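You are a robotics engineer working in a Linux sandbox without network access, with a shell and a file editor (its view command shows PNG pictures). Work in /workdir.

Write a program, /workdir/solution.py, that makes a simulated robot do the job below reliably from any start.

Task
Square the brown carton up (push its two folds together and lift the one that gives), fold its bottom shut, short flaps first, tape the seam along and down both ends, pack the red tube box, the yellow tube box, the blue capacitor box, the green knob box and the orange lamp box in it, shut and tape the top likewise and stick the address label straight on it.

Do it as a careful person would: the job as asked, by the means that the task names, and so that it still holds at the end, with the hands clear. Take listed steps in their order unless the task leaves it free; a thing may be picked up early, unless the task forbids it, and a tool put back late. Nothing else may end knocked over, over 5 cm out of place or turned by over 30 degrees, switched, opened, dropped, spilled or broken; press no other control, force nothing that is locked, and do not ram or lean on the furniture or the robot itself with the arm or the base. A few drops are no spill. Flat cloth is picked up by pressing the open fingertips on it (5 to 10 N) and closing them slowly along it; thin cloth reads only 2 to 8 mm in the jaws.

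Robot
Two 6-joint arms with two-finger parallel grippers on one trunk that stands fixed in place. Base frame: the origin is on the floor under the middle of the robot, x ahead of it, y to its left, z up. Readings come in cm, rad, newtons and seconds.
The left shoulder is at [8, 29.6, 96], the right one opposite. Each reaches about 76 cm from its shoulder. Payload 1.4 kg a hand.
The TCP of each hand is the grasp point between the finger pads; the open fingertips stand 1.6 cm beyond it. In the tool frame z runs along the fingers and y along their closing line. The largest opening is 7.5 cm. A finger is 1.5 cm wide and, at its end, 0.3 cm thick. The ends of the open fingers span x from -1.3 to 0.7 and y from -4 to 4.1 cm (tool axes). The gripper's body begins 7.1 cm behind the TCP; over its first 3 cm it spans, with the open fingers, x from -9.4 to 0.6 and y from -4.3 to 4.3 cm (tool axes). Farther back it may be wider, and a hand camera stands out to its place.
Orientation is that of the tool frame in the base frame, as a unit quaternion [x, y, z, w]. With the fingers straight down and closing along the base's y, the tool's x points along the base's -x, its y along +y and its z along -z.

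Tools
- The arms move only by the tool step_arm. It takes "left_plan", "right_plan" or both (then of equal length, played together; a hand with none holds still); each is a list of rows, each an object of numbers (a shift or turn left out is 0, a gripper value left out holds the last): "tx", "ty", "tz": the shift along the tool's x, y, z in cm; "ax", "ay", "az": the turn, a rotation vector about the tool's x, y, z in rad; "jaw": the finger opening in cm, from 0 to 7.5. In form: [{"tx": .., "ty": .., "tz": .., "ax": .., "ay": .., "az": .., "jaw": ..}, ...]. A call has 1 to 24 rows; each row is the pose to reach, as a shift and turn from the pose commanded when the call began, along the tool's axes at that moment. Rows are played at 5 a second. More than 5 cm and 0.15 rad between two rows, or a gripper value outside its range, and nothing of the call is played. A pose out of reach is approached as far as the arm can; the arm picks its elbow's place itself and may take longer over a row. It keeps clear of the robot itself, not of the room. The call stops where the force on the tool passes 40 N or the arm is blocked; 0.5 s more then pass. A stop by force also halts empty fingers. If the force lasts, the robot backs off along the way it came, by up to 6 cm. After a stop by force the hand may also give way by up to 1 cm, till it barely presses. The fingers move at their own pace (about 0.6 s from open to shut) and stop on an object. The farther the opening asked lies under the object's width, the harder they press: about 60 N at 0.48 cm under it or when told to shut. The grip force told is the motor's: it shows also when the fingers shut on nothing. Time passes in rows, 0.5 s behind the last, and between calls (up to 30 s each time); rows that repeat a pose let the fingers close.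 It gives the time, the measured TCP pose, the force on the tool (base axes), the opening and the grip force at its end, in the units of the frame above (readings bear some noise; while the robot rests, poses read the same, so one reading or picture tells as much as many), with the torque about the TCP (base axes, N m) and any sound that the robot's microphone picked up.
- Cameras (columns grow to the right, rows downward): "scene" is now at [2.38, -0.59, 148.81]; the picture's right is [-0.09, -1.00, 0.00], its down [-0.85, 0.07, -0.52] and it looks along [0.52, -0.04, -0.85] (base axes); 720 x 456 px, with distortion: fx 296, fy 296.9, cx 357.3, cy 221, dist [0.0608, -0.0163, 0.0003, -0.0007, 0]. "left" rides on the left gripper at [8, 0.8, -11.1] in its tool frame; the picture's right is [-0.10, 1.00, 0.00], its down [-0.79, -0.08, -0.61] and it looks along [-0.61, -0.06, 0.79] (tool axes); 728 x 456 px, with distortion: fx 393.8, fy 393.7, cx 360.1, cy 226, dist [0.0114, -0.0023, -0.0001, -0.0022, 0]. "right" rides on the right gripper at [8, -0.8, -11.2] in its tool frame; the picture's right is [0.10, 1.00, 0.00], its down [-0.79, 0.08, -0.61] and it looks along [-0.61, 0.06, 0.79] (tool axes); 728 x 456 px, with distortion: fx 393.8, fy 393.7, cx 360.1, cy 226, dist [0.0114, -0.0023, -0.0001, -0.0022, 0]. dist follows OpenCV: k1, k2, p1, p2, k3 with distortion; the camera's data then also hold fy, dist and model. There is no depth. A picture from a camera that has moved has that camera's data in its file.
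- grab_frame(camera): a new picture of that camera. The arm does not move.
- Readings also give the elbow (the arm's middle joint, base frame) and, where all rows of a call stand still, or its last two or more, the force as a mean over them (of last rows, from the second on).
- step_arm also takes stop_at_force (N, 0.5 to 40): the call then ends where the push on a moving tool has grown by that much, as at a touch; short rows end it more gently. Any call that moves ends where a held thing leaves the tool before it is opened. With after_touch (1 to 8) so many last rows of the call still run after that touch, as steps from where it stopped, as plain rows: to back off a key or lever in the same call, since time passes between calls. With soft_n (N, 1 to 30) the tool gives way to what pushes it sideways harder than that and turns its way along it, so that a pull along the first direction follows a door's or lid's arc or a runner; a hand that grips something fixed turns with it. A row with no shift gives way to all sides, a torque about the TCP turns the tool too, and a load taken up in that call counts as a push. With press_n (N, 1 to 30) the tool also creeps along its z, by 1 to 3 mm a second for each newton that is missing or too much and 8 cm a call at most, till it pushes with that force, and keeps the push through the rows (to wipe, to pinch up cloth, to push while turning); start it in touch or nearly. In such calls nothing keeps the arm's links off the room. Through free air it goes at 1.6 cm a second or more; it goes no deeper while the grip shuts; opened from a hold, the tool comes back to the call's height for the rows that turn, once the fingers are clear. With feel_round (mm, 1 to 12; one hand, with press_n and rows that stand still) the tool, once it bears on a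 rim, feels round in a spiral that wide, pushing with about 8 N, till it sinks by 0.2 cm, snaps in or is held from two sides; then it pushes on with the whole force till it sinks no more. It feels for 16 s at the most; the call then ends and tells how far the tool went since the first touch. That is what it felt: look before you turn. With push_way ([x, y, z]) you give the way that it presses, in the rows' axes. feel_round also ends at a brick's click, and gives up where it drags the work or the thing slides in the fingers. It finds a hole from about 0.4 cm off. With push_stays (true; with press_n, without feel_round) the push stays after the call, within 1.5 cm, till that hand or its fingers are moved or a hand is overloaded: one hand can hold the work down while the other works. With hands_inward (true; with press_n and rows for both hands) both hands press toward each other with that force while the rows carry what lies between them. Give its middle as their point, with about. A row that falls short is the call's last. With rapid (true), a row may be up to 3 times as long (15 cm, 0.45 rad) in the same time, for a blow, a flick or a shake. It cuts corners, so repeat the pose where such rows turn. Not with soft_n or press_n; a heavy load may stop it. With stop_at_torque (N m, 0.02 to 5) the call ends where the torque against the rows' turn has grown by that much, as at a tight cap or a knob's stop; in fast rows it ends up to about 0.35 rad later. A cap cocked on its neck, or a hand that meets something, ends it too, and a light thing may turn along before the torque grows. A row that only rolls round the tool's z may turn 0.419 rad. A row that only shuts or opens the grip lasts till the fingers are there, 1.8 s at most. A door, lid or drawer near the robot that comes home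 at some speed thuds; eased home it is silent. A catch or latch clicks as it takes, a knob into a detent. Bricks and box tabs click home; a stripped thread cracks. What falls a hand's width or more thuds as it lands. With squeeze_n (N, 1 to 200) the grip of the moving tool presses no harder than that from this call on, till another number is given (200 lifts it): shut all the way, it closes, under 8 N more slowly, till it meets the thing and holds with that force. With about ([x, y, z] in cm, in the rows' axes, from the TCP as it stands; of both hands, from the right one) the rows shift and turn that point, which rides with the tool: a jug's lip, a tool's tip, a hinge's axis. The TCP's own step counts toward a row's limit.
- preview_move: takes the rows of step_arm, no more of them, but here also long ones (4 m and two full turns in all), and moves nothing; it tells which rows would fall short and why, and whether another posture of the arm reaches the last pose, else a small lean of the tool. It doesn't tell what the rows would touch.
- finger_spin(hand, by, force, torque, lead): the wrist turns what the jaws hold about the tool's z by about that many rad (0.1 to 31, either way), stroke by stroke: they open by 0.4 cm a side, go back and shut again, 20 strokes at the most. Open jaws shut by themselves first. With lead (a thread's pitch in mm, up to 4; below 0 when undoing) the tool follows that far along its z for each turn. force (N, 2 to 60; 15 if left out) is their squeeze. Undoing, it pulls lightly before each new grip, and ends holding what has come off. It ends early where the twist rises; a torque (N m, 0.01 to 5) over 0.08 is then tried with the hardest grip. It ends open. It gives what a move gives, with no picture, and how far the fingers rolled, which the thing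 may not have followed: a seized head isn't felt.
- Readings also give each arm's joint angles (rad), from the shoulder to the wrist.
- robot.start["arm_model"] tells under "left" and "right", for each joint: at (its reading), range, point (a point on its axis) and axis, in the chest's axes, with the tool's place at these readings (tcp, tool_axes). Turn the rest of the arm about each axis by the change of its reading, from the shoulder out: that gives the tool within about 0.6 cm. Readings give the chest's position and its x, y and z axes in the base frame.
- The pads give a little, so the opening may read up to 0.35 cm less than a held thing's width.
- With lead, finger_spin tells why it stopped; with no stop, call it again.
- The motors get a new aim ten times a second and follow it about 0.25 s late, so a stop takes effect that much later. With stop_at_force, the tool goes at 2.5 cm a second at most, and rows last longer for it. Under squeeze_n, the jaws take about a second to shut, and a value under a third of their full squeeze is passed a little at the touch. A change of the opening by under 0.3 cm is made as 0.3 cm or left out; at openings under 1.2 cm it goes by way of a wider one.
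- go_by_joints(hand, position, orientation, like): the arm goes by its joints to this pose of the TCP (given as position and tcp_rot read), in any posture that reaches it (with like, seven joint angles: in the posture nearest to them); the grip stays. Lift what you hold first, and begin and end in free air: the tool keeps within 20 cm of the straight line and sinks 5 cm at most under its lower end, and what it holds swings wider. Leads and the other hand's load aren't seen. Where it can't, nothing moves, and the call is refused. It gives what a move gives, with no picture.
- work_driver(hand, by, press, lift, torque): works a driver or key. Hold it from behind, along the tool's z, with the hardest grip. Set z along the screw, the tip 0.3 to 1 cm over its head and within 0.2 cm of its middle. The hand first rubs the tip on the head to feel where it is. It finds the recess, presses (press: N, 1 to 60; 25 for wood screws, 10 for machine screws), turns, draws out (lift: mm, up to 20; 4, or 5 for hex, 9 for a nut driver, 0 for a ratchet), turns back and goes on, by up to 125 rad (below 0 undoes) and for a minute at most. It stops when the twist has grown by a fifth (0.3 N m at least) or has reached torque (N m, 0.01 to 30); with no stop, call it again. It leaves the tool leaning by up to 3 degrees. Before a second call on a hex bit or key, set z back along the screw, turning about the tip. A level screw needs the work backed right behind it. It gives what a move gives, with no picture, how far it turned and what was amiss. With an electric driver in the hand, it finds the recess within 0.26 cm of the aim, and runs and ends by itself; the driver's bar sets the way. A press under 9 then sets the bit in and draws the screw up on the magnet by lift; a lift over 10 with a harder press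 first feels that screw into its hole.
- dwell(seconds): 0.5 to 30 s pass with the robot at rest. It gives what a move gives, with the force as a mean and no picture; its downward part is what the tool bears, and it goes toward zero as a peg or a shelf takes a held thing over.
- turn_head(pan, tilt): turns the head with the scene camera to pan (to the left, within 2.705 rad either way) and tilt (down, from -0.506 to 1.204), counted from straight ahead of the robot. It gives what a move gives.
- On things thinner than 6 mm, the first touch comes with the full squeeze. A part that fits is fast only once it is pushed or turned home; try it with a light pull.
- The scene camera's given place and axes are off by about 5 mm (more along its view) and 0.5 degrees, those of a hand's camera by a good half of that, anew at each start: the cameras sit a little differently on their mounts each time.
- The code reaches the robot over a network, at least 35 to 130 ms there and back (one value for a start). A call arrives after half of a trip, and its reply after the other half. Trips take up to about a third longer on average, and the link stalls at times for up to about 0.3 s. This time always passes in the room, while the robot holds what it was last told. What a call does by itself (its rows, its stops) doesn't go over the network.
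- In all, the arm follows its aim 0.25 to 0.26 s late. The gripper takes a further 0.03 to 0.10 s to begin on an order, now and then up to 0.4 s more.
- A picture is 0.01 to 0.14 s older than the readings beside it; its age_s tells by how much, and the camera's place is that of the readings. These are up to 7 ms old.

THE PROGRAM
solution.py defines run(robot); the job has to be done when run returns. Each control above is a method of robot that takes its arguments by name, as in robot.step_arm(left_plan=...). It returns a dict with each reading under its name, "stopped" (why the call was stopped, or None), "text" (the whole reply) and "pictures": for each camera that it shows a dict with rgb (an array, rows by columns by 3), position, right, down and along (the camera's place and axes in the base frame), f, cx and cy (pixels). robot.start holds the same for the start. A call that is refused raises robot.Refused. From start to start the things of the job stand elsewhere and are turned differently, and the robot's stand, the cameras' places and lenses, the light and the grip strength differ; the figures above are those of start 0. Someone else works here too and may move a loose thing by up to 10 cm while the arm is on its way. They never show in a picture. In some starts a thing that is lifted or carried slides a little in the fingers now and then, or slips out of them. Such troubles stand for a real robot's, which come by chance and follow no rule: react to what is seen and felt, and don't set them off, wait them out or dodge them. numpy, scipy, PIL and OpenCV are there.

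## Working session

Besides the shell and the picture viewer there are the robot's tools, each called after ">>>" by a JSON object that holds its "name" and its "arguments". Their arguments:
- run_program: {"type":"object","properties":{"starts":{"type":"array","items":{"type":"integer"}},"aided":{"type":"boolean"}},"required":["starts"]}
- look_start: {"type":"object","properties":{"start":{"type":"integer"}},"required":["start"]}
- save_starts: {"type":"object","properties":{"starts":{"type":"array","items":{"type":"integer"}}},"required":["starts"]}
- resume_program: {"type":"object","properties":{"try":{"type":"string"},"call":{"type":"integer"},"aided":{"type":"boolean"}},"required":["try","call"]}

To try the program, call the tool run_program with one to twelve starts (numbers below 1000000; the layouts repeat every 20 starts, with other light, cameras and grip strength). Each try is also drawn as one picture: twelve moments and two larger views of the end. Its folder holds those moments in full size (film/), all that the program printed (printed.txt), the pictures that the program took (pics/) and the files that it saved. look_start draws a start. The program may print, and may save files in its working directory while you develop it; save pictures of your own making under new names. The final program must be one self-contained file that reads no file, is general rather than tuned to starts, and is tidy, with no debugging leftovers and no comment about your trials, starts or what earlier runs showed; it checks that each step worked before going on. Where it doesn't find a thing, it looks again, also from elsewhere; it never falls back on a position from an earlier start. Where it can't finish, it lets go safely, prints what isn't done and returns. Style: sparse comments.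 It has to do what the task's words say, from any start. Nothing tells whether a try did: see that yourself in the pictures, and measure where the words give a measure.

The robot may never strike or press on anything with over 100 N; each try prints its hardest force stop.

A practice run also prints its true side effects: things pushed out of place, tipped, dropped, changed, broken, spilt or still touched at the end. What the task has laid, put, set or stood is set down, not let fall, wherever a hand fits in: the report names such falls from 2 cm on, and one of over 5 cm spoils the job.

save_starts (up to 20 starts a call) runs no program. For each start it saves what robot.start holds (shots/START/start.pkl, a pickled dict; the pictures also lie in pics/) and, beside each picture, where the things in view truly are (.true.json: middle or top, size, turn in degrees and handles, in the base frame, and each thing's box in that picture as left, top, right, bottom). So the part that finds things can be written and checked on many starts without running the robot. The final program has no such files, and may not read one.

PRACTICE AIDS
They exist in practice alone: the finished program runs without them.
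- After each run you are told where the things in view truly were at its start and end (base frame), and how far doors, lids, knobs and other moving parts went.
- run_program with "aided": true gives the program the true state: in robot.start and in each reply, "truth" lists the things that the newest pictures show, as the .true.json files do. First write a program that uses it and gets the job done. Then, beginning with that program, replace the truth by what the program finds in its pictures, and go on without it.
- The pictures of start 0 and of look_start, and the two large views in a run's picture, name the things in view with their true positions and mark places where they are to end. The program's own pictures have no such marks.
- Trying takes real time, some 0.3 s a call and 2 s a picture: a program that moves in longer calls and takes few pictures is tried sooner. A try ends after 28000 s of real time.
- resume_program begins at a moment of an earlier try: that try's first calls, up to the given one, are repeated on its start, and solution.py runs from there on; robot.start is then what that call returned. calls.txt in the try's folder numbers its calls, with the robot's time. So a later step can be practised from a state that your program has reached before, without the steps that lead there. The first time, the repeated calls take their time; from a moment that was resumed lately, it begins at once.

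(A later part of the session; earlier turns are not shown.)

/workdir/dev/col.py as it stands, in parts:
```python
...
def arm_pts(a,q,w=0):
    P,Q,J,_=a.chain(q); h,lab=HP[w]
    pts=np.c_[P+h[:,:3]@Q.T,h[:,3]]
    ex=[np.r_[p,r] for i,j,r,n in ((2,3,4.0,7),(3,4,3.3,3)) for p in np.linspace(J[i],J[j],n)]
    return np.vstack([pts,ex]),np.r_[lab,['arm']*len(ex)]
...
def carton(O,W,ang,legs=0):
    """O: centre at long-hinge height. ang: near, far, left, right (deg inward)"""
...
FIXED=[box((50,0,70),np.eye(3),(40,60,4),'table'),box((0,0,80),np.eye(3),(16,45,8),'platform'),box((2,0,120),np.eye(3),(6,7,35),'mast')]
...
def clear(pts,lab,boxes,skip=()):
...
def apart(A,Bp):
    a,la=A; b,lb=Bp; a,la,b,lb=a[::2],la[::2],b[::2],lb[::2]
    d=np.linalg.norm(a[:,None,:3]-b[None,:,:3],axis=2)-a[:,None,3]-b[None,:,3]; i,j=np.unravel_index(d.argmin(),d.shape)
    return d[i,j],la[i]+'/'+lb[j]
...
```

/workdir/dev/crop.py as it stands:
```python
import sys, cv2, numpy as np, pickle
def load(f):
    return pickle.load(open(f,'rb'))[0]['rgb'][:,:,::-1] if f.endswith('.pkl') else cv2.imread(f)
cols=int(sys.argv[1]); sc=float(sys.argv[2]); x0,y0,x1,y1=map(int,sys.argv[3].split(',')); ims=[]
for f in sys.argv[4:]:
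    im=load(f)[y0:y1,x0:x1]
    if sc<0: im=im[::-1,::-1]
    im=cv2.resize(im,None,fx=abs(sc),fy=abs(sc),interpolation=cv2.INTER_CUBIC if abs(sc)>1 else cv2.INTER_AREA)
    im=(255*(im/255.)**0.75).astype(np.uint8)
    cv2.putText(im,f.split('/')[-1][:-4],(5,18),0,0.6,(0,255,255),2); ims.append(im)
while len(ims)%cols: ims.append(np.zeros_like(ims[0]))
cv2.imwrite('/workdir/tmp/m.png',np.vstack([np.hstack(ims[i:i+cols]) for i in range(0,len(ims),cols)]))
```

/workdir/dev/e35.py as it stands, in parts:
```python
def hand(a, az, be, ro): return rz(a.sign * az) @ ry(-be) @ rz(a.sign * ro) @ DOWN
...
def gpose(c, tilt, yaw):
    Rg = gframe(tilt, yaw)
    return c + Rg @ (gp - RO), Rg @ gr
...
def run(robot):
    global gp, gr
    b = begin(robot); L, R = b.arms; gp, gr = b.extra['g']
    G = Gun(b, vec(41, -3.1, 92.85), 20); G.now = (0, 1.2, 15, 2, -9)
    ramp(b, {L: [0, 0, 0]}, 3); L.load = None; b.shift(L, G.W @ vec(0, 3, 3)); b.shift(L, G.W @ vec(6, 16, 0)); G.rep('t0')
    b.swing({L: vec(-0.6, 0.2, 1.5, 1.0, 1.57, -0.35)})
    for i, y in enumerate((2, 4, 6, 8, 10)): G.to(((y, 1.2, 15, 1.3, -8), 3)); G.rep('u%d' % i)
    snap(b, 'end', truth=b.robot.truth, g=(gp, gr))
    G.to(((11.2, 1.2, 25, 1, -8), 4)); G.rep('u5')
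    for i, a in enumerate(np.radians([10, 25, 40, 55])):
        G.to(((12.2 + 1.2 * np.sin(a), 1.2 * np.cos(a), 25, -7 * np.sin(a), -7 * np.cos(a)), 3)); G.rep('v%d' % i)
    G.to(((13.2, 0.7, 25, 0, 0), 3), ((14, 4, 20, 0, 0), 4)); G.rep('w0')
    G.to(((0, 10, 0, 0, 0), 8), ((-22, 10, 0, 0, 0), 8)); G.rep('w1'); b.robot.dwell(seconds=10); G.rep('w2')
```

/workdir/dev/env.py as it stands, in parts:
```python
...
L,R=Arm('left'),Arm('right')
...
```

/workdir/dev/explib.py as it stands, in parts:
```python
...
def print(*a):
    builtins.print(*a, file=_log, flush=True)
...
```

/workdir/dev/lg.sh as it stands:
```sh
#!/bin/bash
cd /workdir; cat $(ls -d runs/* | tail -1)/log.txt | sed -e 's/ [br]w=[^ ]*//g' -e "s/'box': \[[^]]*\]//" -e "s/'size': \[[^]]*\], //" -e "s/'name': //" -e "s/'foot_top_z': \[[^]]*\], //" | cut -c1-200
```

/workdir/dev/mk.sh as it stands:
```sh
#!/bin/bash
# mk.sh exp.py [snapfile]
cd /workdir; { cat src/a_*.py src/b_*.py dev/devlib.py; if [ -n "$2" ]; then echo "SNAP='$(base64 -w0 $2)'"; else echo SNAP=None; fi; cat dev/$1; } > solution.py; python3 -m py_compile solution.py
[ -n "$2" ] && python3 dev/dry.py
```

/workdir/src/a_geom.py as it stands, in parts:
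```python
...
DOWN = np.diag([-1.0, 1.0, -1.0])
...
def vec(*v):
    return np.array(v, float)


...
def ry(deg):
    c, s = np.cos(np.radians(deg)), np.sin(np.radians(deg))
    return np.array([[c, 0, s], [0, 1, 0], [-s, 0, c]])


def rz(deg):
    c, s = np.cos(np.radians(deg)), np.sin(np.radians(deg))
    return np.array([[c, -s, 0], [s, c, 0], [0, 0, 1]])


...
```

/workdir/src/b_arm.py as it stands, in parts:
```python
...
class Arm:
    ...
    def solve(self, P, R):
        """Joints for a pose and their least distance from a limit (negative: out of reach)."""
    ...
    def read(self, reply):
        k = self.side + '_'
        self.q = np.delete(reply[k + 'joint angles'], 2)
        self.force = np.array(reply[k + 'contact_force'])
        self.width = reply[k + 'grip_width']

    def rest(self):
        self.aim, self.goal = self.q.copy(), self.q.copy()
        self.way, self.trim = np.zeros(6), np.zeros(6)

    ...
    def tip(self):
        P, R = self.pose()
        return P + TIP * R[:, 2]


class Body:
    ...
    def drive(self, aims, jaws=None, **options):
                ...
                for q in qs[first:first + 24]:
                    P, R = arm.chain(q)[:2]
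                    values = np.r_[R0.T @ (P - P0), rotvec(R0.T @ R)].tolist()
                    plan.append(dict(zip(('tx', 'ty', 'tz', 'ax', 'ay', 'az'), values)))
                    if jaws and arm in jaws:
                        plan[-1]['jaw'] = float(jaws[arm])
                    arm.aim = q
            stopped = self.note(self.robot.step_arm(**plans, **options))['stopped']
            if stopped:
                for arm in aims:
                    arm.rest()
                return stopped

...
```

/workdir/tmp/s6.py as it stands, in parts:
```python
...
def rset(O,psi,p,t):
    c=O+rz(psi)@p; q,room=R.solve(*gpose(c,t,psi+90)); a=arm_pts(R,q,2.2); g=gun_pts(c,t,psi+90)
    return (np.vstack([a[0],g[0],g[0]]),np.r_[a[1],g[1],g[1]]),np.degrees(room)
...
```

>>> {"name": "resume_program", "arguments": {"try": "046_start10", "call": 174, "aided": true}}

```text
start 10: the program ran to its end; ended at 345 s after 31 calls; force stops 0; side effects: order gun is still touched; picture: runs/047_start10/film.png
truly, at the start (base frame, cm): brown carton middle [49.0, -0.7, 74.2], turned -90.0 degrees; red tube box middle [36.5, 17.1, 76.0], turned -71.0 degrees; brown carton inside top [44.5, -0.7, 82.8], turned -90.0 degrees; yellow tube box middle [49.8, 18.7, 76.0], turned -156.0 degrees; blue capacitor box middle [56.7, 34.2, 75.5], turned 75.0 degrees; green knob box middle [59.4, 24.4, 75.6], turned -100.0 degrees; orange lamp box middle [38.5, -36.7, 75.5], turned -170.0 degrees; address label middle [68.5, 20.8, 81.5], turned -90.0 degrees; brown carton back bottom flap middle [39.6, -17.7, 75.2], turned to 0.0 degrees (shut 90.0, open 0.0); brown carton front bottom flap middle [39.6, -0.7, 74.2], turned to 0.0 degrees (shut 90.0, open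 0.0); brown carton left bottom flap middle [40.0, 2.8, 74.9], turned to 0.0 degrees (shut 90.0, open 0.0); brown carton back wall middle [49.0, -17.7, 75.2], turned to 178.0 degrees (shut 90.0, open 0.0); brown carton left wall middle [49.0, 2.8, 74.9], turned to 2.0 degrees (shut 90.0, open 0.0); brown carton back top flap middle [58.4, -17.7, 75.2], turned to 0.0 degrees (shut 90.0, open 0.0); brown carton left top flap middle [58.0, 2.8, 74.9], turned to 0.0 degrees (shut 90.0, open 0.0); brown carton front top flap middle [58.4, -0.7, 74.2], turned to 0.0 degrees (shut 90.0, open 0.0)
truly, at the end (base frame, cm): brown carton middle [33.5, -7.4, 87.6], turned -70.0 degrees; red tube box middle [36.6, 27.8, 76.0], turned -92.0 degrees; brown carton inside top [41.6, -4.4, 92.1], turned -70.0 degrees; yellow tube box middle [56.9, 22.3, 76.0], turned -165.0 degrees; blue capacitor box middle [56.7, 34.2, 75.5], turned 75.0 degrees; green knob box middle [62.1, 24.1, 75.6], turned -75.0 degrees; orange lamp box middle [38.5, -36.7, 75.5], turned -170.0 degrees; address label middle [68.5, 20.8, 81.5], turned -90.0 degrees; red tape gun middle [50.1, -29.9, 118.4], turned 36.0 degrees; brown carton right bottom flap middle [44.5, -12.0, 92.3], turned to 90.0 degrees (shut 90.0, open 0.0); brown carton left wall middle [37.6, 6.8, 87.6], turned to 88.0 degrees (shut 90.0, open 0.0); brown carton right wall middle [45.9, -16.1, 87.6], turned to 88.0 degrees (shut 90.0, open 0.0); brown carton left top flap middle [37.6, 6.8, 78.7], turned to 0.0 degrees (shut 90.0, open 0.0); brown carton back bottom flap middle [45.9, -3.4, 92.7], turned to 90.2 degrees (shut 90.0, open 0.0); brown carton front bottom flap middle [37.5, -5.9, 92.7], turned to 90.3 degrees (shut 90.0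, open 0.0); brown carton left bottom flap middle [38.9, 2.7, 92.3], turned to 90.0 degrees (shut 90.0, open 0.0)
truly, parts that move: brown carton back bottom flap turns from 90 (shut) to 0 (open) degrees: 0 at the start, 0 to 90.3 on the way, 90.2 at the end; brown carton front bottom flap turns from 90 (shut) to 0 (open) degrees: 0 at the start, 0 to 90.3 on the way, 90.3 at the end; brown carton left bottom flap turns from 90 (shut) to 0 (open) degrees: 0 at the start, 0 to 90 on the way, 90 at the end; brown carton back wall turns from 90 (shut) to 0 (open) degrees: 178 at the start, 92 to 178 on the way, 92 at the end; brown carton left wall turns from 90 (shut) to 0 (open) degrees: 2 at the start, 2 to 88 on the way, 88 at the end; brown carton back top flap turns from 90 (shut) to 0 (open) degrees: 0 at the start, 0 to 0 on the way, 0 at the end; brown carton left top flap turns from 90 (shut) to 0 (open) degrees: 0 at the start, 0 to 0 on the way, 0 at the end; brown carton front top flap turns from 90 (shut) to 0 (open) degrees: 0 at the start, 0 to 4.2 on the way, 1.5 at the end
```

```bash
cd /workdir && dev/lg.sh; d=$(ls -d runs/* | tail -1); ls $d/pics | grep png | tr '\n' ' '; python3 dev/crop.py 4 1.5 240,100,480,300 $d/pics/*scene.png
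```

```text
#178 t0 roller [0.2 1.4 0.9] F [ 0.1  1.3 -8.3] f [-4. -6.  0.] slip [ 0.3 -0.1  0.3] ([32.9, -6.0, 87.6], -70.0) [90.3, 90.3]
#179 STOP step_arm stopped in row 24 (left hand): the arm was blocked (forearm on something outside); the commanded pose is now the measured one
#181 u0 roller [0.2 2.3 1.1] F [-1.6  1.3 -5.7] f [-5. -6. -7.] slip [ 0.3 -0.   0.1] ([33.0, -6.0, 87.6], -70.0) [90.3, 90.3]
#183 u1 roller [0.3 4.3 1.1] F [-1.9  1.4 -5.4] f [-5. -6. -7.] slip [0.3 0.1 0.2] ([33.0, -6.0, 87.6], -70.0) [90.3, 90.3]
#185 u2 roller [0.4 6.4 1.1] F [-1.5  1.3 -6.1] f [-5. -7. -7.] slip [0.3 0.  0.2] ([33.0, -6.0, 87.6], -70.0) [90.3, 90.2]
#187 u3 roller [0.6 8.3 1.1] F [-2.2  1.4 -5.9] f [-5. -8. -7.] slip [0.3 0.1 0.2] ([33.0, -6.0, 87.6], -70.0) [90.3, 90.2]
#189 u4 roller [ 0.7 10.5  1.2] F [-2.   1.3 -6.3] f [-6. -9. -8.] slip [0.4 0.1 0.1] ([33.0, -6.0, 87.6], -70.0) [90.3, 90.2]
SNAP end call 189
#190 ['heard: snap']
#191 u5 roller [ 0.5 13.3 -0.4] F [-2.5  0.6 -4.1] f [ -5. -10. -11.] slip [ 0.4  0.2 -0. ] ([33.1, -6.1, 87.6], -70.0) [90.3, 90.2]
#193 v0 roller [ 0.9 12.   0.9] F [-3.6  0.  -3.5] f [-4. -7. -8.] slip [ 0.4  0.2 -0.1] ([33.2, -6.6, 87.6], -70.0) [90.3, 90.2]
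#195 v1 roller [0.1 9.  1.3] F [-3.2 -0.2 -4. ] f [ -7. -10. -12.] slip [ 0.4  0.2 -0.1] ([33.5, -7.4, 87.6], -70.0) [90.3, 90.2]
#197 v2 roller [-0.2  6.7  2.1] F [-3.7 -0.3 -4.2] f [ -7. -11. -12.] slip [ 0.3  0.5 -0.1] ([33.5, -7.4, 87.6], -70.0) [90.3, 90.2]
#199 v3 roller [0.2 5.6 3.1] F [-4.6 -1.  -5.5] f [-3. -3. -5.] slip [ 0.4  0.6 -0. ] ([33.5, -7.4, 87.6], -70.0) [90.3, 90.2]
#201 w0 roller [ 2.3 13.7  6.8] F [-1.7  0.2 -6. ] f [ -6.  -8. -11.] slip [0.1 0.5 0.1] ([33.5, -7.4, 87.6], -70.0) [90.3, 90.2]
#203 w1 roller [  0.5 -23.6  11.6] F [  7.3   2.1 -12. ] f [ -6.   3. -12.] slip [ 0.2  0.1 -0.4] ([33.5, -7.4, 87.6], -70.0) [90.3, 90.2]
#205 w2 roller [  0.5 -23.6  11.6] F [  7.3   2.1 -12. ] f [ -6.   3. -12.] slip [ 0.3  0.5 -0.1] ([33.5, -7.4, 87.6], -70.0) [90.3, 90.2]
222_scene.png 226_scene.png 229_scene.png 231_scene.png 233_scene.png 235_scene.png 237_scene.png 239_scene.png 241_scene.png 243_scene.png 245_scene.png 247_scene.png 249_scene.png 251_scene.png 253_scene.png 
```

View /workdir/tmp/m.png

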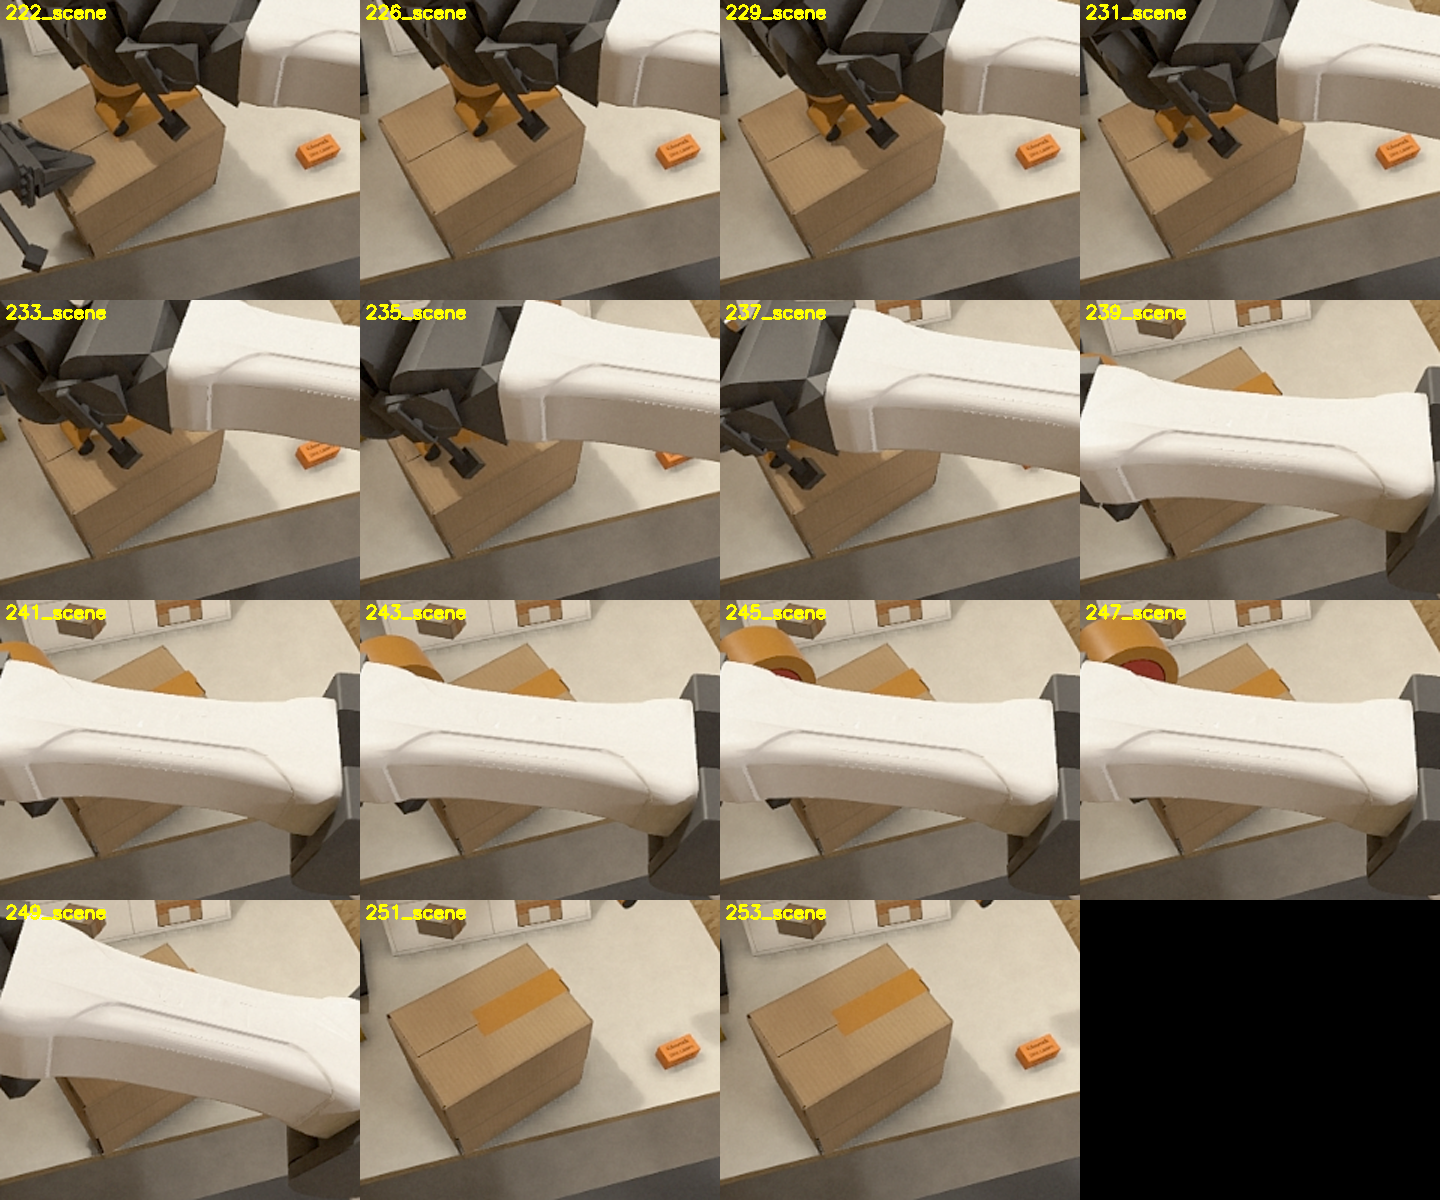

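```bash
cd /workdir && python3 - <<'E'
s=open('src/b_arm.py').read()
s=s.replace("""            if stopped:
                for arm in aims:
                    arm.rest()""","""            if stopped:
                for arm in self.arms:
                    arm.rest()""")
open('src/b_arm.py','w').write(s)
E
sed -i 's/b.swing({L: vec(-0.6, 0.2, 1.5, 1.0, 1.57, -0.35)})/b.swing({L: HOME})/' dev/e35.py; dev/mk.sh e35.py runs/046_start10/snap_mid.pkl; grep -n "190\|189\|179" runs/047_start10/calls.txt | cut -c1-300
```

```text
98:98 189.7 s step_arm
179:179 315.5 s step_arm
189:189 321.6 s grab_frame
190:190 323.2 s step_arm
```

>>> {"name": "resume_program", "arguments": {"try": "046_start10", "call": 174, "aided": true}}

```text
start 10: the program ran to its end; ended at 344 s after 31 calls; force stops 0; side effects: order gun is still touched; picture: runs/048_start10/film.png
truly, at the start (base frame, cm): brown carton middle [49.0, -0.7, 74.2], turned -90.0 degrees; red tube box middle [36.5, 17.1, 76.0], turned -71.0 degrees; brown carton inside top [44.5, -0.7, 82.8], turned -90.0 degrees; yellow tube box middle [49.8, 18.7, 76.0], turned -156.0 degrees; blue capacitor box middle [56.7, 34.2, 75.5], turned 75.0 degrees; green knob box middle [59.4, 24.4, 75.6], turned -100.0 degrees; orange lamp box middle [38.5, -36.7, 75.5], turned -170.0 degrees; address label middle [68.5, 20.8, 81.5], turned -90.0 degrees; brown carton back bottom flap middle [39.6, -17.7, 75.2], turned to 0.0 degrees (shut 90.0, open 0.0); brown carton front bottom flap middle [39.6, -0.7, 74.2], turned to 0.0 degrees (shut 90.0, open 0.0); brown carton left bottom flap middle [40.0, 2.8, 74.9], turned to 0.0 degrees (shut 90.0, open 0.0); brown carton back wall middle [49.0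, -17.7, 75.2], turned to 178.0 degrees (shut 90.0, open 0.0); brown carton left wall middle [49.0, 2.8, 74.9], turned to 2.0 degrees (shut 90.0, open 0.0); brown carton back top flap middle [58.4, -17.7, 75.2], turned to 0.0 degrees (shut 90.0, open 0.0); brown carton left top flap middle [58.0, 2.8, 74.9], turned to 0.0 degrees (shut 90.0, open 0.0); brown carton front top flap middle [58.4, -0.7, 74.2], turned to 0.0 degrees (shut 90.0, open 0.0)
truly, at the end (base frame, cm): brown carton middle [32.7, -5.8, 87.6], turned -71.0 degrees; red tube box middle [36.6, 27.8, 76.0], turned -92.0 degrees; brown carton inside top [40.9, -3.0, 92.1], turned -71.0 degrees; yellow tube box middle [56.9, 22.3, 76.0], turned -165.0 degrees; blue capacitor box middle [56.7, 34.2, 75.5], turned 75.0 degrees; green knob box middle [62.1, 24.1, 75.6], turned -75.0 degrees; orange lamp box middle [38.5, -36.7, 75.5], turned -170.0 degrees; address label middle [68.5, 20.8, 81.5], turned -90.0 degrees; red tape gun middle [50.6, -28.6, 116.7], turned -107.0 degrees; brown carton right bottom flap middle [43.7, -10.7, 92.3], turned to 90.0 degrees (shut 90.0, open 0.0); brown carton right wall middle [45.0, -14.8, 87.6], turned to 88.0 degrees (shut 90.0, open 0.0); brown carton left wall middle [37.2, 8.3, 87.6], turned to 88.0 degrees (shut 90.0, open 0.0); brown carton back bottom flap middle [45.3, -2.1, 92.7], turned to 90.2 degrees (shut 90.0, open 0.0); brown carton front bottom flap middle [36.8, -4.4, 92.7], turned to 90.3 degrees (shut 90.0, open 0.0); brown carton left bottom flap middle [38.4, 4.2, 92.3], turned to 90.0 degrees (shut 90.0, open 0.0); brown carton left top flap middle [37.2, 8.2, 78.7], turned to 1.1 degrees (shut 90.0, open 0.0)
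truly, parts that move: brown carton back bottom flap turns from 90 (shut) to 0 (open) degrees: 0 at the start, 0 to 90.3 on the way, 90.2 at the end; brown carton front bottom flap turns from 90 (shut) to 0 (open) degrees: 0 at the start, 0 to 90.3 on the way, 90.3 at the end; brown carton left bottom flap turns from 90 (shut) to 0 (open) degrees: 0 at the start, 0 to 90 on the way, 90 at the end; brown carton back wall turns from 90 (shut) to 0 (open) degrees: 178 at the start, 178 to 178 on the way, 178 at the end; brown carton left wall turns from 90 (shut) to 0 (open) degrees: 2 at the start, 2 to 88 on the way, 88 at the end; brown carton back top flap turns from 90 (shut) to 0 (open) degrees: 0 at the start, 0 to 0 on the way, 0 at the end; brown carton left top flap turns from 90 (shut) to 0 (open) degrees: 0 at the start, 0 to 1.1 on the way, 1.1 at the end; brown carton front top flap turns from 90 (shut) to 0 (open) degrees: 0 at the start, -0.3 to 3.9 on the way, -0 at the end
```

```bash
cd /workdir && dev/lg.sh; d=$(ls -d runs/* | tail -1); python3 dev/crop.py 3 1.5 240,100,480,300 $(ls $d/pics/*scene.png | tail -3)
```

```text
#178 t0 roller [0.2 1.4 0.9] F [ 0.1  1.3 -8.3] f [-4. -6.  0.] slip [ 0.3 -0.1  0.3] ([32.9, -6.0, 87.6], -70.0) [90.3, 90.3]
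#180 ['heard: rip']
#181 u0 roller [0.2 3.  0.9] F [-0.4  0.9 -6.9] f [-4. -5. -0.] slip [ 0.4 -0.1  0.3] ([32.9, -6.0, 87.6], -70.0) [90.3, 90.3]
#182 ['heard: rip']
#183 u1 roller [0.1 5.  0.9] F [-0.2  0.8 -7.3] f [-4. -6. -1.] slip [ 0.4 -0.1  0.3] ([32.9, -6.0, 87.6], -70.0) [90.3, 90.3]
#184 ['heard: rip']
#185 u2 roller [0.1 6.9 1. ] F [-0.   0.9 -7.5] f [-4. -7. -1.] slip [ 0.4 -0.1  0.2] ([32.9, -6.0, 87.6], -70.0) [90.3, 90.2]
#186 ['heard: rip']
#187 u3 roller [0.1 8.9 1. ] F [-0.   0.9 -7.3] f [-4. -7. -2.] slip [ 0.4 -0.1  0.2] ([32.9, -6.0, 87.6], -70.0) [90.3, 90.2]
#188 ['heard: rip']
#189 u4 roller [ 0.2 11.   1.1] F [-0.3  0.9 -7.3] f [-3. -7. -2.] slip [0.4 0.  0.2] ([32.9, -5.8, 87.8], -70.0) [90.3, 90.2]
SNAP end call 189
#191 u5 roller [ 0.3 14.3  0.7] F [ 0.5 -0.3 -7.7] f [-4. -9. -4.] slip [0.4 0.2 0.1] ([32.0, -4.1, 88.7], -71.0) [90.3, 90.2]
#193 v0 roller [ 0.  11.9  1. ] F [-0.8 -0.8 -5.9] f [-5. -9. -4.] slip [0.4 0.1 0.2] ([32.7, -5.8, 87.6], -71.0) [90.3, 90.2]
#194 ['heard: rip']
#195 v1 roller [-1.   8.9  1.1] F [-0.  -1.  -5.1] f [-4. -8. -3.] slip [0.4 0.2 0.1] ([32.7, -5.8, 87.6], -71.0) [90.3, 90.2]
#196 ['heard: rip']
#197 v2 roller [-1.7  6.9  1.2] F [ 0.4 -1.  -3.4] f [-3. -5. -2.] slip [0.3 0.5 0. ] ([32.7, -5.8, 87.6], -71.0) [90.3, 90.2]
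#199 v3 roller [-1.8  6.3  1.2] F [ 0.4 -1.6 -2.1] f [-2. -3. -3.] slip [ 0.3  0.6 -0. ] ([32.7, -5.8, 87.6], -71.0) [90.3, 90.2]
#201 w0 roller [-0.  14.2  4.3] F [-0.  -0.1  0.4] f [-4. -4. -6.] slip [ 0.3  0.6 -0. ] ([32.7, -5.8, 87.6], -71.0) [90.3, 90.2]
#202 ['heard: snap']
#203 w1 roller [ -0.  -22.7   9.4] F [-0.1  0.5  0.7] f [ -6.   3. -14.] slip [0.2 0.  0.2] ([32.7, -5.8, 87.6], -71.0) [90.3, 90.2]
#205 w2 roller [ -0.  -22.7   9.4] F [-0.1  0.5  0.7] f [ -6.   3. -14.] slip [0.2 0.3 0.3] ([32.7, -5.8, 87.6], -71.0) [90.3, 90.2]
```

View /workdir/tmp/m.png

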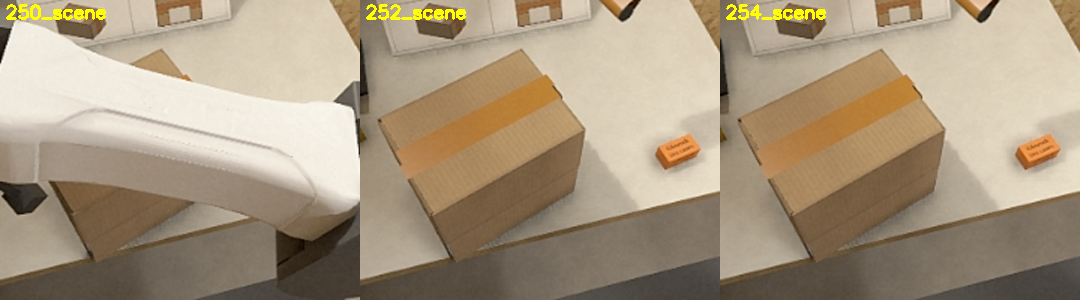

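```bash
cd /workdir
cat > tmp/s7.py <<'E'
exec(open('/workdir/tmp/s6.py').read().split("if __name__")[0])
for al in (10,20,30):
  gp,gr=vec(-4.2,-1.7,-0.3),ry(-al)@rz(180)@DOWN
  for z in (92.85,84.5):
    for cx in (39,45):
      s=''
      for psi in (0,10,20,30):
        s+=' | psi%d '%psi
        for cy in (-3,-8,-13,-18):
            O=vec(cx,cy,z);W=rz(psi)
            far=min(R.solve(*gpose(O+W@p,t,psi+90))[1] for p,t in (((0,13.6,0.5),50),((0,14.5,-5),55),((0,13.4,-5),55)))
            near=min(R.solve(*gpose(O+W@p,t,psi+90))[1] for p,t in (((0,-15,-5.5),5),((0,-13.2,1.6),5),((0,0,1.2),15)))
            s+='%3d/%-3d'%(np.degrees(far),np.degrees(near))
      print(al,z,cx,s)
E
python3 tmp/s7.py
```

```text
10 92.85 39  | psi0 -35/26 -12/28  10/27  11/27  | psi10   1/32  13/30  14/30  16/32  | psi20  17/36  18/35  19/36  20/38  | psi30  23/42  23/41  24/43  24/40 
10 92.85 45  | psi0 -39/34 -17/35  15/34  17/35  | psi10 -15/42  19/40  20/39  23/41  | psi20  23/47  25/46  26/46  28/48  | psi30  30/54  31/54  32/51  34/43 
10 84.5 39  | psi0 -28/15   8/11  10/10  11/10  | psi10  12/18  13/15  14/15  16/17  | psi20  17/23  18/21  19/22  20/24  | psi30  23/30  23/29  24/28  24/25 
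10 84.5 45  | psi0 -34/25  -8/22  15/20  17/21  | psi10   3/29  19/27  20/26  23/28  | psi20  23/35  25/34  26/34  28/34  | psi30  30/43  31/41  30/36  24/33 
20 92.85 39  | psi0 -83/29 -54/33 -27/37  10/37  | psi10 -44/39 -20/41  11/41  12/42  | psi20 -14/47  14/46  14/46  15/48  | psi30  17/53  18/52  18/53  19/46 
20 92.85 45  | psi0 -78/35 -50/40 -25/45  13/45  | psi10 -41/46 -19/50  15/50  17/51  | psi20 -14/57  19/56  20/57  22/57  | psi30  23/65  24/63  25/55  27/48 
20 84.5 39  | psi0 -73/25 -44/21 -17/19  10/20  | psi10 -34/27   2/24  11/24  12/26  | psi20  13/32  14/30  14/30  15/33  | psi30  17/38  18/37  18/38  19/34 
20 84.5 45  | psi0 -68/34 -40/31 -15/29  13/30  | psi10 -32/38   5/36  15/35  17/37  | psi20  18/44  19/42  20/43  22/44  | psi30  23/52  24/51  25/46  27/43 
30 92.85 39  | psi0 -130/28 -98/36 -67/42 -37/46  | psi10 -81/41 -54/46 -28/49   6/51  | psi20 -45/50 -22/52  15/54  15/51  | psi30 -15/55  16/54  16/52  17/48 
30 92.85 45  | psi0 -119/29 -88/41 -60/47 -34/51  | psi10 -78/42 -51/50 -27/53  13/55  | psi20 -42/51 -20/55  17/55  19/53  | psi30 -12/53  20/54  21/52  22/49 
30 84.5 39  | psi0 -113/35 -80/31 -49/30 -22/30  | psi10 -70/37 -43/35 -17/34  14/36  | psi20 -34/42   0/40  15/40  15/43  | psi30  16/48  16/47  16/48  17/45 
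30 84.5 45  | psi0 -107/39 -77/41 -49/40 -23/40  | psi10 -67/48 -40/46 -15/45  16/47  | psi20 -30/54  12/53  17/53  19/55  | psi30  19/62  20/61  21/58  22/54 
```

```bash
cd /workdir && cat > tmp/s8.py <<'E'
exec(open('/workdir/tmp/s6.py').read().split("if __name__")[0])
gp,gr=vec(-4.2,-1.7,-0.3),ry(-13)@rz(180)@DOWN
cases=[(vec(41,-3.1,92.85),20,8.5),(vec(42,-5,84.5),20,0),(vec(39,-5,92.85),20,8.5),(vec(46,-5,92.85),20,8.5)]
RSS=[[rset(O,psi,p,t) for p,t in (((0,1,1.2),15),((0,10,1.2),20),((0,14,1),40),((0,14.5,0),55),((0,14,-5.5),55))] for O,psi,_ in cases]
print([[int(r[1]) for r in RS] for RS in RSS])
res=[]
for az,be,ro in itertools.product(range(60,141,10),range(30,81,10),range(-180,180,30)):
  for x,y in itertools.product((6.5,),(2,6,9)):
    out=[]
    for (O,psi,legs),RS in zip(cases,RSS):
        W=rz(psi); Q=W@hand(L,az,be,ro)
        q,room=L.solve(*tip(O+W@[x,y,0.3],Q))
        if room<0.1: break
        A=arm_pts(L,q); c=clear(*A,carton(O,W,(90,90,90,90),legs)+FIXED,[('tip','*')])
        if c[0]<0.2: break
        d=min(apart(A,r[0]) for r in RS); out.append((round(d[0],1),d[1],int(np.degrees(room)),int(np.degrees(q[0])),int((A[0][:,0]+A[0][:,3]).max()),int((A[0][:,1]+A[0][:,3]).max())))
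    else: res.append((min(o[0] for o in out),az,be,ro,x,y,out))
res.sort(reverse=True)
for r in res[:14]: print(str(r).replace('np.float64','').replace('np.str_',''))
E
time python3 tmp/s8.py; python3 - <<'E'
exec(open('/workdir/dev/env.py').read())
for al in (5,10,15,20):
  print(al,[[int(np.degrees(R.solve(vec(x,-43,76.9+h)+rz(y)@vec(-4.2,-1.7,-.3),rz(y)@ry(-al)@rz(180)@DOWN)[1])) for x in (43,50,54) for h in (0,8)] for y in (55,65,75)])
E
```

```text
[[51, 37, 24, 17, 18], [48, 39, 25, 19, 19], [50, 36, 22, 16, 16], [60, 44, 29, 23, 23]]
((-2.5), 90, 60, 60, 6.5, 9, [((-2.4), 'arm/rail', 25, 18, 49, 32), ((-2.1), 'arm/finger', 28, 21, 50, 29), ((-2.3), 'arm/finger', 29, 23, 47, 32), ((-2.5), 'arm/rail', 26, 18, 54, 31)])
((-2.6), 110, 70, 0, 6.5, 9, [((-2.2), 'arm/gun', 20, 10, 48, 31), ((-2.6), 'arm/gun', 21, 12, 49, 30), ((-1.4), 'arm/gun', 21, 13, 46, 31), ((-0.9), 'arm/gun', 20, 11, 53, 30)])
((-2.6), 110, 60, -90, 6.5, 6, [((-2.5), 'arm/finger', 29, 12, 54, 30), ((-1.2), 'cam/gun', 30, 14, 55, 28), ((-1.9), 'arm/rail', 31, 15, 52, 29), ((-2.6), 'arm/finger', 30, 13, 59, 28)])
((-2.7), 110, 60, -90, 6.5, 9, [((-2.5), 'arm/rail', 28, 8, 53, 31), ((-1.1), 'cam/gun', 29, 11, 54, 30), ((-1.7), 'arm/rail', 29, 11, 51, 30), ((-2.7), 'arm/rail', 29, 10, 58, 30)])
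((-2.7), 100, 60, 60, 6.5, 9, [((-2.1), 'arm/finger', 11, 15, 52, 32), ((-2.7), 'arm/finger', 14, 17, 53, 30), ((-1.6), 'arm/rail', 16, 19, 50, 32), ((-1.8), 'arm/finger', 12, 15, 57, 31)])
((-2.7), 70, 60, -30, 6.5, 9, [((-2.0), 'arm/rail', 46, 18, 47, 32), ((-2.7), 'arm/finger', 42, 21, 48, 29), ((-1.6), 'arm/rail', 43, 23, 45, 32), ((-2.0), 'arm/rail', 59, 18, 52, 30)])
((-2.7), 60, 50, -90, 6.5, 9, [((-2.5), 'cam/gun', 42, 18, 47, 32), ((-2.7), 'arm/finger', 40, 20, 48, 29), ((-2.5), 'cam/gun', 39, 23, 45, 32), ((-2.5), 'cam/gun', 41, 18, 52, 31)])
((-2.8), 120, 60, -30, 6.5, 9, [((-2.8), 'arm/finger', 24, 12, 53, 30), ((0.2), 'arm/gun', 27, 14, 54, 28), ((-1.7), 'arm/rail', 28, 15, 51, 29), ((-2.5), 'arm/finger', 14, 12, 58, 28)])
((-2.8), 100, 60, -60, 6.5, 9, [((-2.7), 'arm/gun', 33, 10, 52, 31), ((-2.8), 'arm/gun', 34, 12, 53, 30), ((-2.1), 'arm/gun', 35, 13, 50, 31), ((-1.4), 'arm/gun', 34, 11, 57, 30)])
((-2.8), 70, 50, -90, 6.5, 9, [((-2.1), 'arm/finger', 51, 15, 48, 32), ((-2.8), 'arm/finger', 47, 17, 49, 30), ((-1.7), 'arm/rail', 48, 19, 46, 32), ((-1.9), 'arm/finger', 51, 16, 53, 30)])
((-2.9), 120, 70, 0, 6.5, 9, [((-2.7), 'arm/rail', 17, 9, 50, 31), ((-0.6), 'arm/gun', 17, 12, 51, 29), ((-1.7), 'arm/rail', 17, 12, 48, 30), ((-2.9), 'arm/rail', 17, 10, 55, 29)])
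((-2.9), 120, 70, 0, 6.5, 6, [((-2.8), 'arm/finger', 17, 13, 51, 30), ((-0.8), 'arm/gun', 18, 15, 52, 28), ((-2.5), 'arm/rail', 18, 16, 49, 29), ((-2.9), 'arm/rail', 18, 14, 56, 28)])
((-2.9), 120, 40, 0, 6.5, 9, [((-2.2), 'arm/rail', 22, 19, 49, 28), ((0.4), 'arm/rail', 39, 21, 50, 27), ((-2.2), 'arm/rail', 27, 23, 47, 28), ((-2.9), 'arm/body', 12, 19, 54, 26)])
((-2.9), 110, 50, -90, 6.5, 9, [((-2.9), 'arm/rail', 37, 11, 53, 30), ((-1.9), 'cam/gun', 39, 13, 54, 29), ((-1.9), 'cam/gun', 39, 14, 51, 30), ((-2.8), 'arm/rail', 29, 12, 58, 29)])
5 [[27, 27, 22, 22, 19, 18], [36, 31, 31, 21, 25, 11], [42, 28, 29, 16, 9, -13]]
10 [[29, 29, 23, 23, 21, 20], [38, 31, 33, 21, 24, 11], [40, 26, 27, 14, 3, -15]]
15 [[31, 31, 25, 25, 22, 22], [40, 30, 34, 21, 23, 11], [37, 24, 25, 12, -7, -16]]
20 [[33, 33, 27, 27, 24, 24], [42, 29, 33, 20, 22, 11], [34, 22, 22, 9, -14, -18]]
real	0m22.287s
user	0m18.079s
sys	0m4.387s
```

```bash
cd /workdir && cat > tmp/s9.py <<'E'
exec(open('/workdir/tmp/s6.py').read().split("if __name__")[0])
from scipy.spatial import cKDTree
gp,gr=vec(-4.2,-1.7,-0.3),ry(-13)@rz(180)@DOWN
def thin(A):
    p,l=A; k=(p[:,3]>0)|(np.arange(len(p))%4==0); return np.repeat(p[k],2,0),np.repeat(l[k],2)
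for z,legs in ((92.85,8.5),(84.5,0)):
 for cx,cy,psi in ((42,-5,20),(42,-12,10),(42,-12,20),(42,-12,35),(42,-18,5),(42,-18,20),(42,-3,40)):
  O=vec(cx,cy,z); W=rz(psi); B=carton(O,W,(90,90,90,90),legs)+FIXED
  RS=[rset(O,psi,p,t) for p,t in (((0,10,1.2),20),((0,14,1),40),((0,14.5,0),53),((0,14,-5.5),53))]
  rr=int(min(r[1] for r in RS)); RS=[thin(r[0]) for r in RS]
  res=[]
  for az,be,ro in itertools.product(range(-20,141,20),range(20,81,15),range(-180,180,45)):
   for x,y in itertools.product((-6.5,6.5),(-4,3,9)):
        Q=W@hand(L,az,be,ro)
        q,room=L.solve(*tip(O+W@[x,y,0.3],Q))
        if room<0.12: continue
        A=thin(arm_pts(L,q)); d=min(apart(A,r) for r in RS)
        if d[0]<0: continue
        c=clear(*A,B,[('tip','*')])
        if c[0]<0.2: continue
        res.append((round(d[0],1),d[1],az,be,ro,x,y,int(np.degrees(room))))
  res.sort(reverse=True); print(z,cx,cy,psi,'R',rr,str(res[:4]).replace('np.float64','').replace('np.str_',''))
E
time python3 tmp/s9.py
```

```text
92.85 42 -5 20 R 20 []
92.85 42 -12 10 R 16 []
92.85 42 -12 20 R 21 []
92.85 42 -12 35 R 29 [((3.3), 'arm/gun', 140, 80, -135, 6.5, 9, 7), ((3.0), 'arm/gun', 140, 80, -135, 6.5, 3, 9), ((2.9), 'arm/gun', 140, 80, -90, 6.5, 9, 8), ((2.9), 'arm/gun', 140, 80, -90, 6.5, 3, 9)]
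92.85 42 -18 5 R 16 []
92.85 42 -18 20 R 23 []
92.85 42 -3 40 R 31 [((4.0), 'tip/gun', 140, 80, -135, 6.5, 9, 8), ((3.9), 'arm/gun', 140, 80, -90, 6.5, 9, 8), ((3.3), 'arm/gun', 140, 80, -135, 6.5, 3, 7), ((3.0), 'arm/gun', 140, 80, -90, 6.5, 3, 7)]
84.5 42 -5 20 R 20 []
84.5 42 -12 10 R 16 []
84.5 42 -12 20 R 21 []
84.5 42 -12 35 R 29 [((4.5), 'arm/gun', 140, 80, -135, 6.5, 3, 9), ((4.4), 'arm/gun', 140, 80, -90, 6.5, 3, 9), ((4.2), 'arm/gun', 140, 65, -135, 6.5, 3, 23), ((4.1), 'tip/gun', 140, 80, -90, 6.5, 9, 8)]
84.5 42 -18 5 R 16 []
84.5 42 -18 20 R 23 [((0.1), 'arm/gun', 120, 65, -45, 6.5, 9, 27)]
84.5 42 -3 40 R 31 [((4.7), 'arm/gun', 140, 80, -135, 6.5, 3, 7), ((4.1), 'tip/gun', 140, 80, -90, 6.5, 9, 8), ((4.1), 'tip/gun', 140, 65, -135, 6.5, 9, 22), ((4.1), 'arm/gun', 140, 80, -90, 6.5, 3, 7)]
real	0m41.678s
user	0m33.379s
sys	0m8.470s
```

```bash
cd /workdir && cat > tmp/s10.py <<'E'
exec(open('/workdir/tmp/s6.py').read().split("if __name__")[0])
gp,gr=vec(-4.2,-1.7,-0.3),ry(-15)@rz(180)@DOWN
def thin(A):
    p,l=A; k=(p[:,3]>0)|(np.arange(len(p))%4==0); return np.repeat(p[k],2,0),np.repeat(l[k],2)
for z,legs in ((92.85,8.5),(84.5,0)):
 for cx,cy,psi in ((42,-5,35),(42,-5,45),(42,-5,55),(42,-10,45),(42,-10,55),(42,0,45),(42,0,55),(39,-5,45),(46,-5,45),(46,-5,60)):
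  O=vec(cx,cy,z); W=rz(psi); B=carton(O,W,(90,90,90,90),legs)+FIXED
  RS=[rset(O,psi,p,t) for p,t in (((0,10,1.2),20),((0,14,1),40),((0,14.5,0),53),((0,14,-5.5),53))]
  r0=int(min(rset(O,psi,p,t)[1] for p,t in (((0,-15,-5.5),5),((0,-13.2,1.6),5),((0,0,1.2),15))))
  rr=int(min(r[1] for r in RS)); rc=min(clear(*r[0],FIXED) for r in RS); RS=[thin(r[0]) for r in RS]
  res=[]
  for az,be,ro in itertools.product(range(100,181,20),range(35,81,15),range(-180,180,45)):
   for x,y in itertools.product((6.5,),(-4,3,9)):
        Q=W@hand(L,az,be,ro)
        q,room=L.solve(*tip(O+W@[x,y,0.3],Q))
        if room<0.2: continue
        A=thin(arm_pts(L,q)); d=min(apart(A,r) for r in RS)
        if d[0]<0: continue
        c=clear(*A,B,[('tip','*')])
        if c[0]<0.2: continue
        res.append((round(d[0],1),d[1],az,be,ro,x,y,int(np.degrees(room))))
  res.sort(reverse=True); print(z,cx,cy,psi,'R',r0,rr,'%.0f %s'%rc,str(res[:3]).replace('np.float64','').replace('np.str_',''))
E
time python3 tmp/s10.py
```

```text
92.85 42 -5 35 R 57 27 -3 arm/mast [((1.3), 'arm/gun', 140, 65, -135, 6.5, 9, 18), ((1.2), 'arm/gun', 140, 65, -135, 6.5, 3, 22), ((1.0), 'arm/gun', 140, 65, -90, 6.5, 3, 17)]
92.85 42 -5 45 R 50 33 -5 arm/mast [((5.4), 'arm/gun', 140, 80, -135, 6.5, -4, 13), ((5.2), 'arm/gun', 140, 80, -90, 6.5, -4, 13), ((4.6), 'cam/gun', 140, 65, -135, 6.5, -4, 25)]
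92.85 42 -5 55 R 41 40 -6 arm/mast [((9.9), 'arm/gun', 160, 65, -180, 6.5, -4, 22), ((8.4), 'cam/gun', 140, 80, -45, 6.5, -4, 22), ((7.7), 'rail/gun', 140, 65, -45, 6.5, -4, 32)]
92.85 42 -10 45 R 43 34 -5 arm/mast [((6.3), 'cam/gun', 140, 80, -135, 6.5, 3, 15), ((6.3), 'cam/gun', 140, 80, -135, 6.5, -4, 11), ((6.1), 'arm/gun', 140, 80, -45, 6.5, -4, 18)]
92.85 42 -10 55 R 35 30 -6 body/mast [((10.0), 'cam/gun', 160, 65, -180, 6.5, -4, 12), ((8.4), 'cam/gun', 140, 80, -45, 6.5, -4, 27), ((7.7), 'rail/gun', 140, 65, -45, 6.5, -4, 36)]
92.85 42 0 45 R 57 33 -5 arm/mast [((3.4), 'arm/gun', 140, 65, -135, 6.5, 9, 22), ((3.2), 'arm/tip', 140, 65, -135, 6.5, -4, 23), ((3.0), 'arm/gun', 140, 65, -135, 6.5, 3, 22)]
92.85 42 0 55 R 47 40 -6 arm/mast [((7.7), 'arm/gun', 160, 65, -180, 6.5, -4, 13), ((7.0), 'arm/tip', 160, 50, -180, 6.5, -4, 13), ((6.9), 'tip/gun', 160, 65, -45, 6.5, 3, 11)]
92.85 39 -5 45 R 51 29 -7 arm/mast [((6.3), 'cam/gun', 140, 80, -135, 6.5, -4, 14), ((5.5), 'cam/gun', 140, 80, -90, 6.5, 3, 11), ((5.5), 'cam/gun', 140, 80, -90, 6.5, -4, 14)]
92.85 46 -5 45 R 50 39 -3 arm/mast [((3.6), 'arm/tip', 140, 80, -135, 6.5, -4, 12), ((3.5), 'arm/gun', 140, 65, -135, 6.5, 9, 22), ((3.4), 'arm/tip', 140, 80, -90, 6.5, -4, 12)]
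92.85 46 -5 60 R 36 34 -3 arm/mast [((10.0), 'cam/gun', 160, 65, -180, 6.5, -4, 16), ((8.4), 'cam/gun', 140, 80, -45, 6.5, -4, 25), ((7.7), 'rail/gun', 140, 65, -45, 6.5, -4, 34)]
84.5 42 -5 35 R 44 27 -4 arm/mast [((3.1), 'arm/gun', 140, 65, -135, 6.5, 9, 23), ((2.6), 'arm/gun', 120, 80, -45, 6.5, 9, 15), ((2.3), 'arm/gun', 140, 65, -135, 6.5, 3, 22)]
84.5 42 -5 45 R 43 33 -5 arm/mast [((6.3), 'cam/gun', 140, 80, -135, 6.5, -4, 13), ((5.9), 'arm/gun', 140, 80, -45, 6.5, 3, 11), ((5.5), 'cam/gun', 140, 80, -90, 6.5, -4, 13)]
84.5 42 -5 55 R 41 30 -6 arm/mast [((10.0), 'cam/gun', 160, 65, -180, 6.5, -4, 22), ((9.3), 'arm/tip', 160, 65, -45, 6.5, -4, 14), ((8.4), 'cam/gun', 140, 80, -45, 6.5, -4, 22)]
84.5 42 -10 45 R 38 33 -5 arm/mast [((6.9), 'arm/gun', 140, 80, -45, 6.5, -4, 18), ((6.8), 'tip/gun', 160, 65, -180, 6.5, 3, 21), ((6.6), 'tip/gun', 140, 80, -45, 6.5, 3, 16)]
84.5 42 -10 55 R 35 22 -6 body/mast [((10.0), 'cam/gun', 160, 65, -180, 6.5, -4, 12), ((8.4), 'cam/gun', 140, 80, -45, 6.5, -4, 27), ((7.7), 'rail/gun', 140, 65, -45, 6.5, -4, 36)]
84.5 42 0 45 R 50 33 -5 arm/mast [((5.3), 'arm/gun', 160, 50, -180, 6.5, 3, 15), ((4.5), 'arm/gun', 140, 65, -135, 6.5, -4, 23), ((4.3), 'cam/gun', 140, 65, -135, 6.5, 3, 22)]
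84.5 42 0 55 R 47 35 -6 arm/mast [((9.1), 'arm/tip', 160, 65, -180, 6.5, -4, 23), ((8.4), 'arm/gun', 140, 80, -45, 6.5, -4, 17), ((7.6), 'cam/gun', 160, 50, -180, 6.5, -4, 28)]
84.5 39 -5 45 R 39 29 -7 arm/mast [((6.9), 'tip/gun', 160, 65, -45, 6.5, 3, 15), ((6.8), 'tip/gun', 160, 65, -180, 6.5, 3, 21), ((6.8), 'arm/tip', 160, 50, -180, 6.5, -4, 17)]
84.5 46 -5 45 R 50 37 -2 arm/mast [((5.0), 'arm/tip', 140, 80, -135, 6.5, -4, 12), ((4.9), 'arm/gun', 140, 80, -90, 6.5, -4, 12), ((4.6), 'cam/gun', 140, 65, -135, 6.5, -4, 21)]
84.5 46 -5 60 R 36 24 -3 arm/mast [((10.0), 'cam/gun', 160, 65, -180, 6.5, -4, 16), ((8.4), 'cam/gun', 140, 80, -45, 6.5, -4, 25), ((7.7), 'rail/gun', 140, 65, -45, 6.5, -4, 34)]
real	0m11.952s
user	0m9.869s
sys	0m2.173s
```

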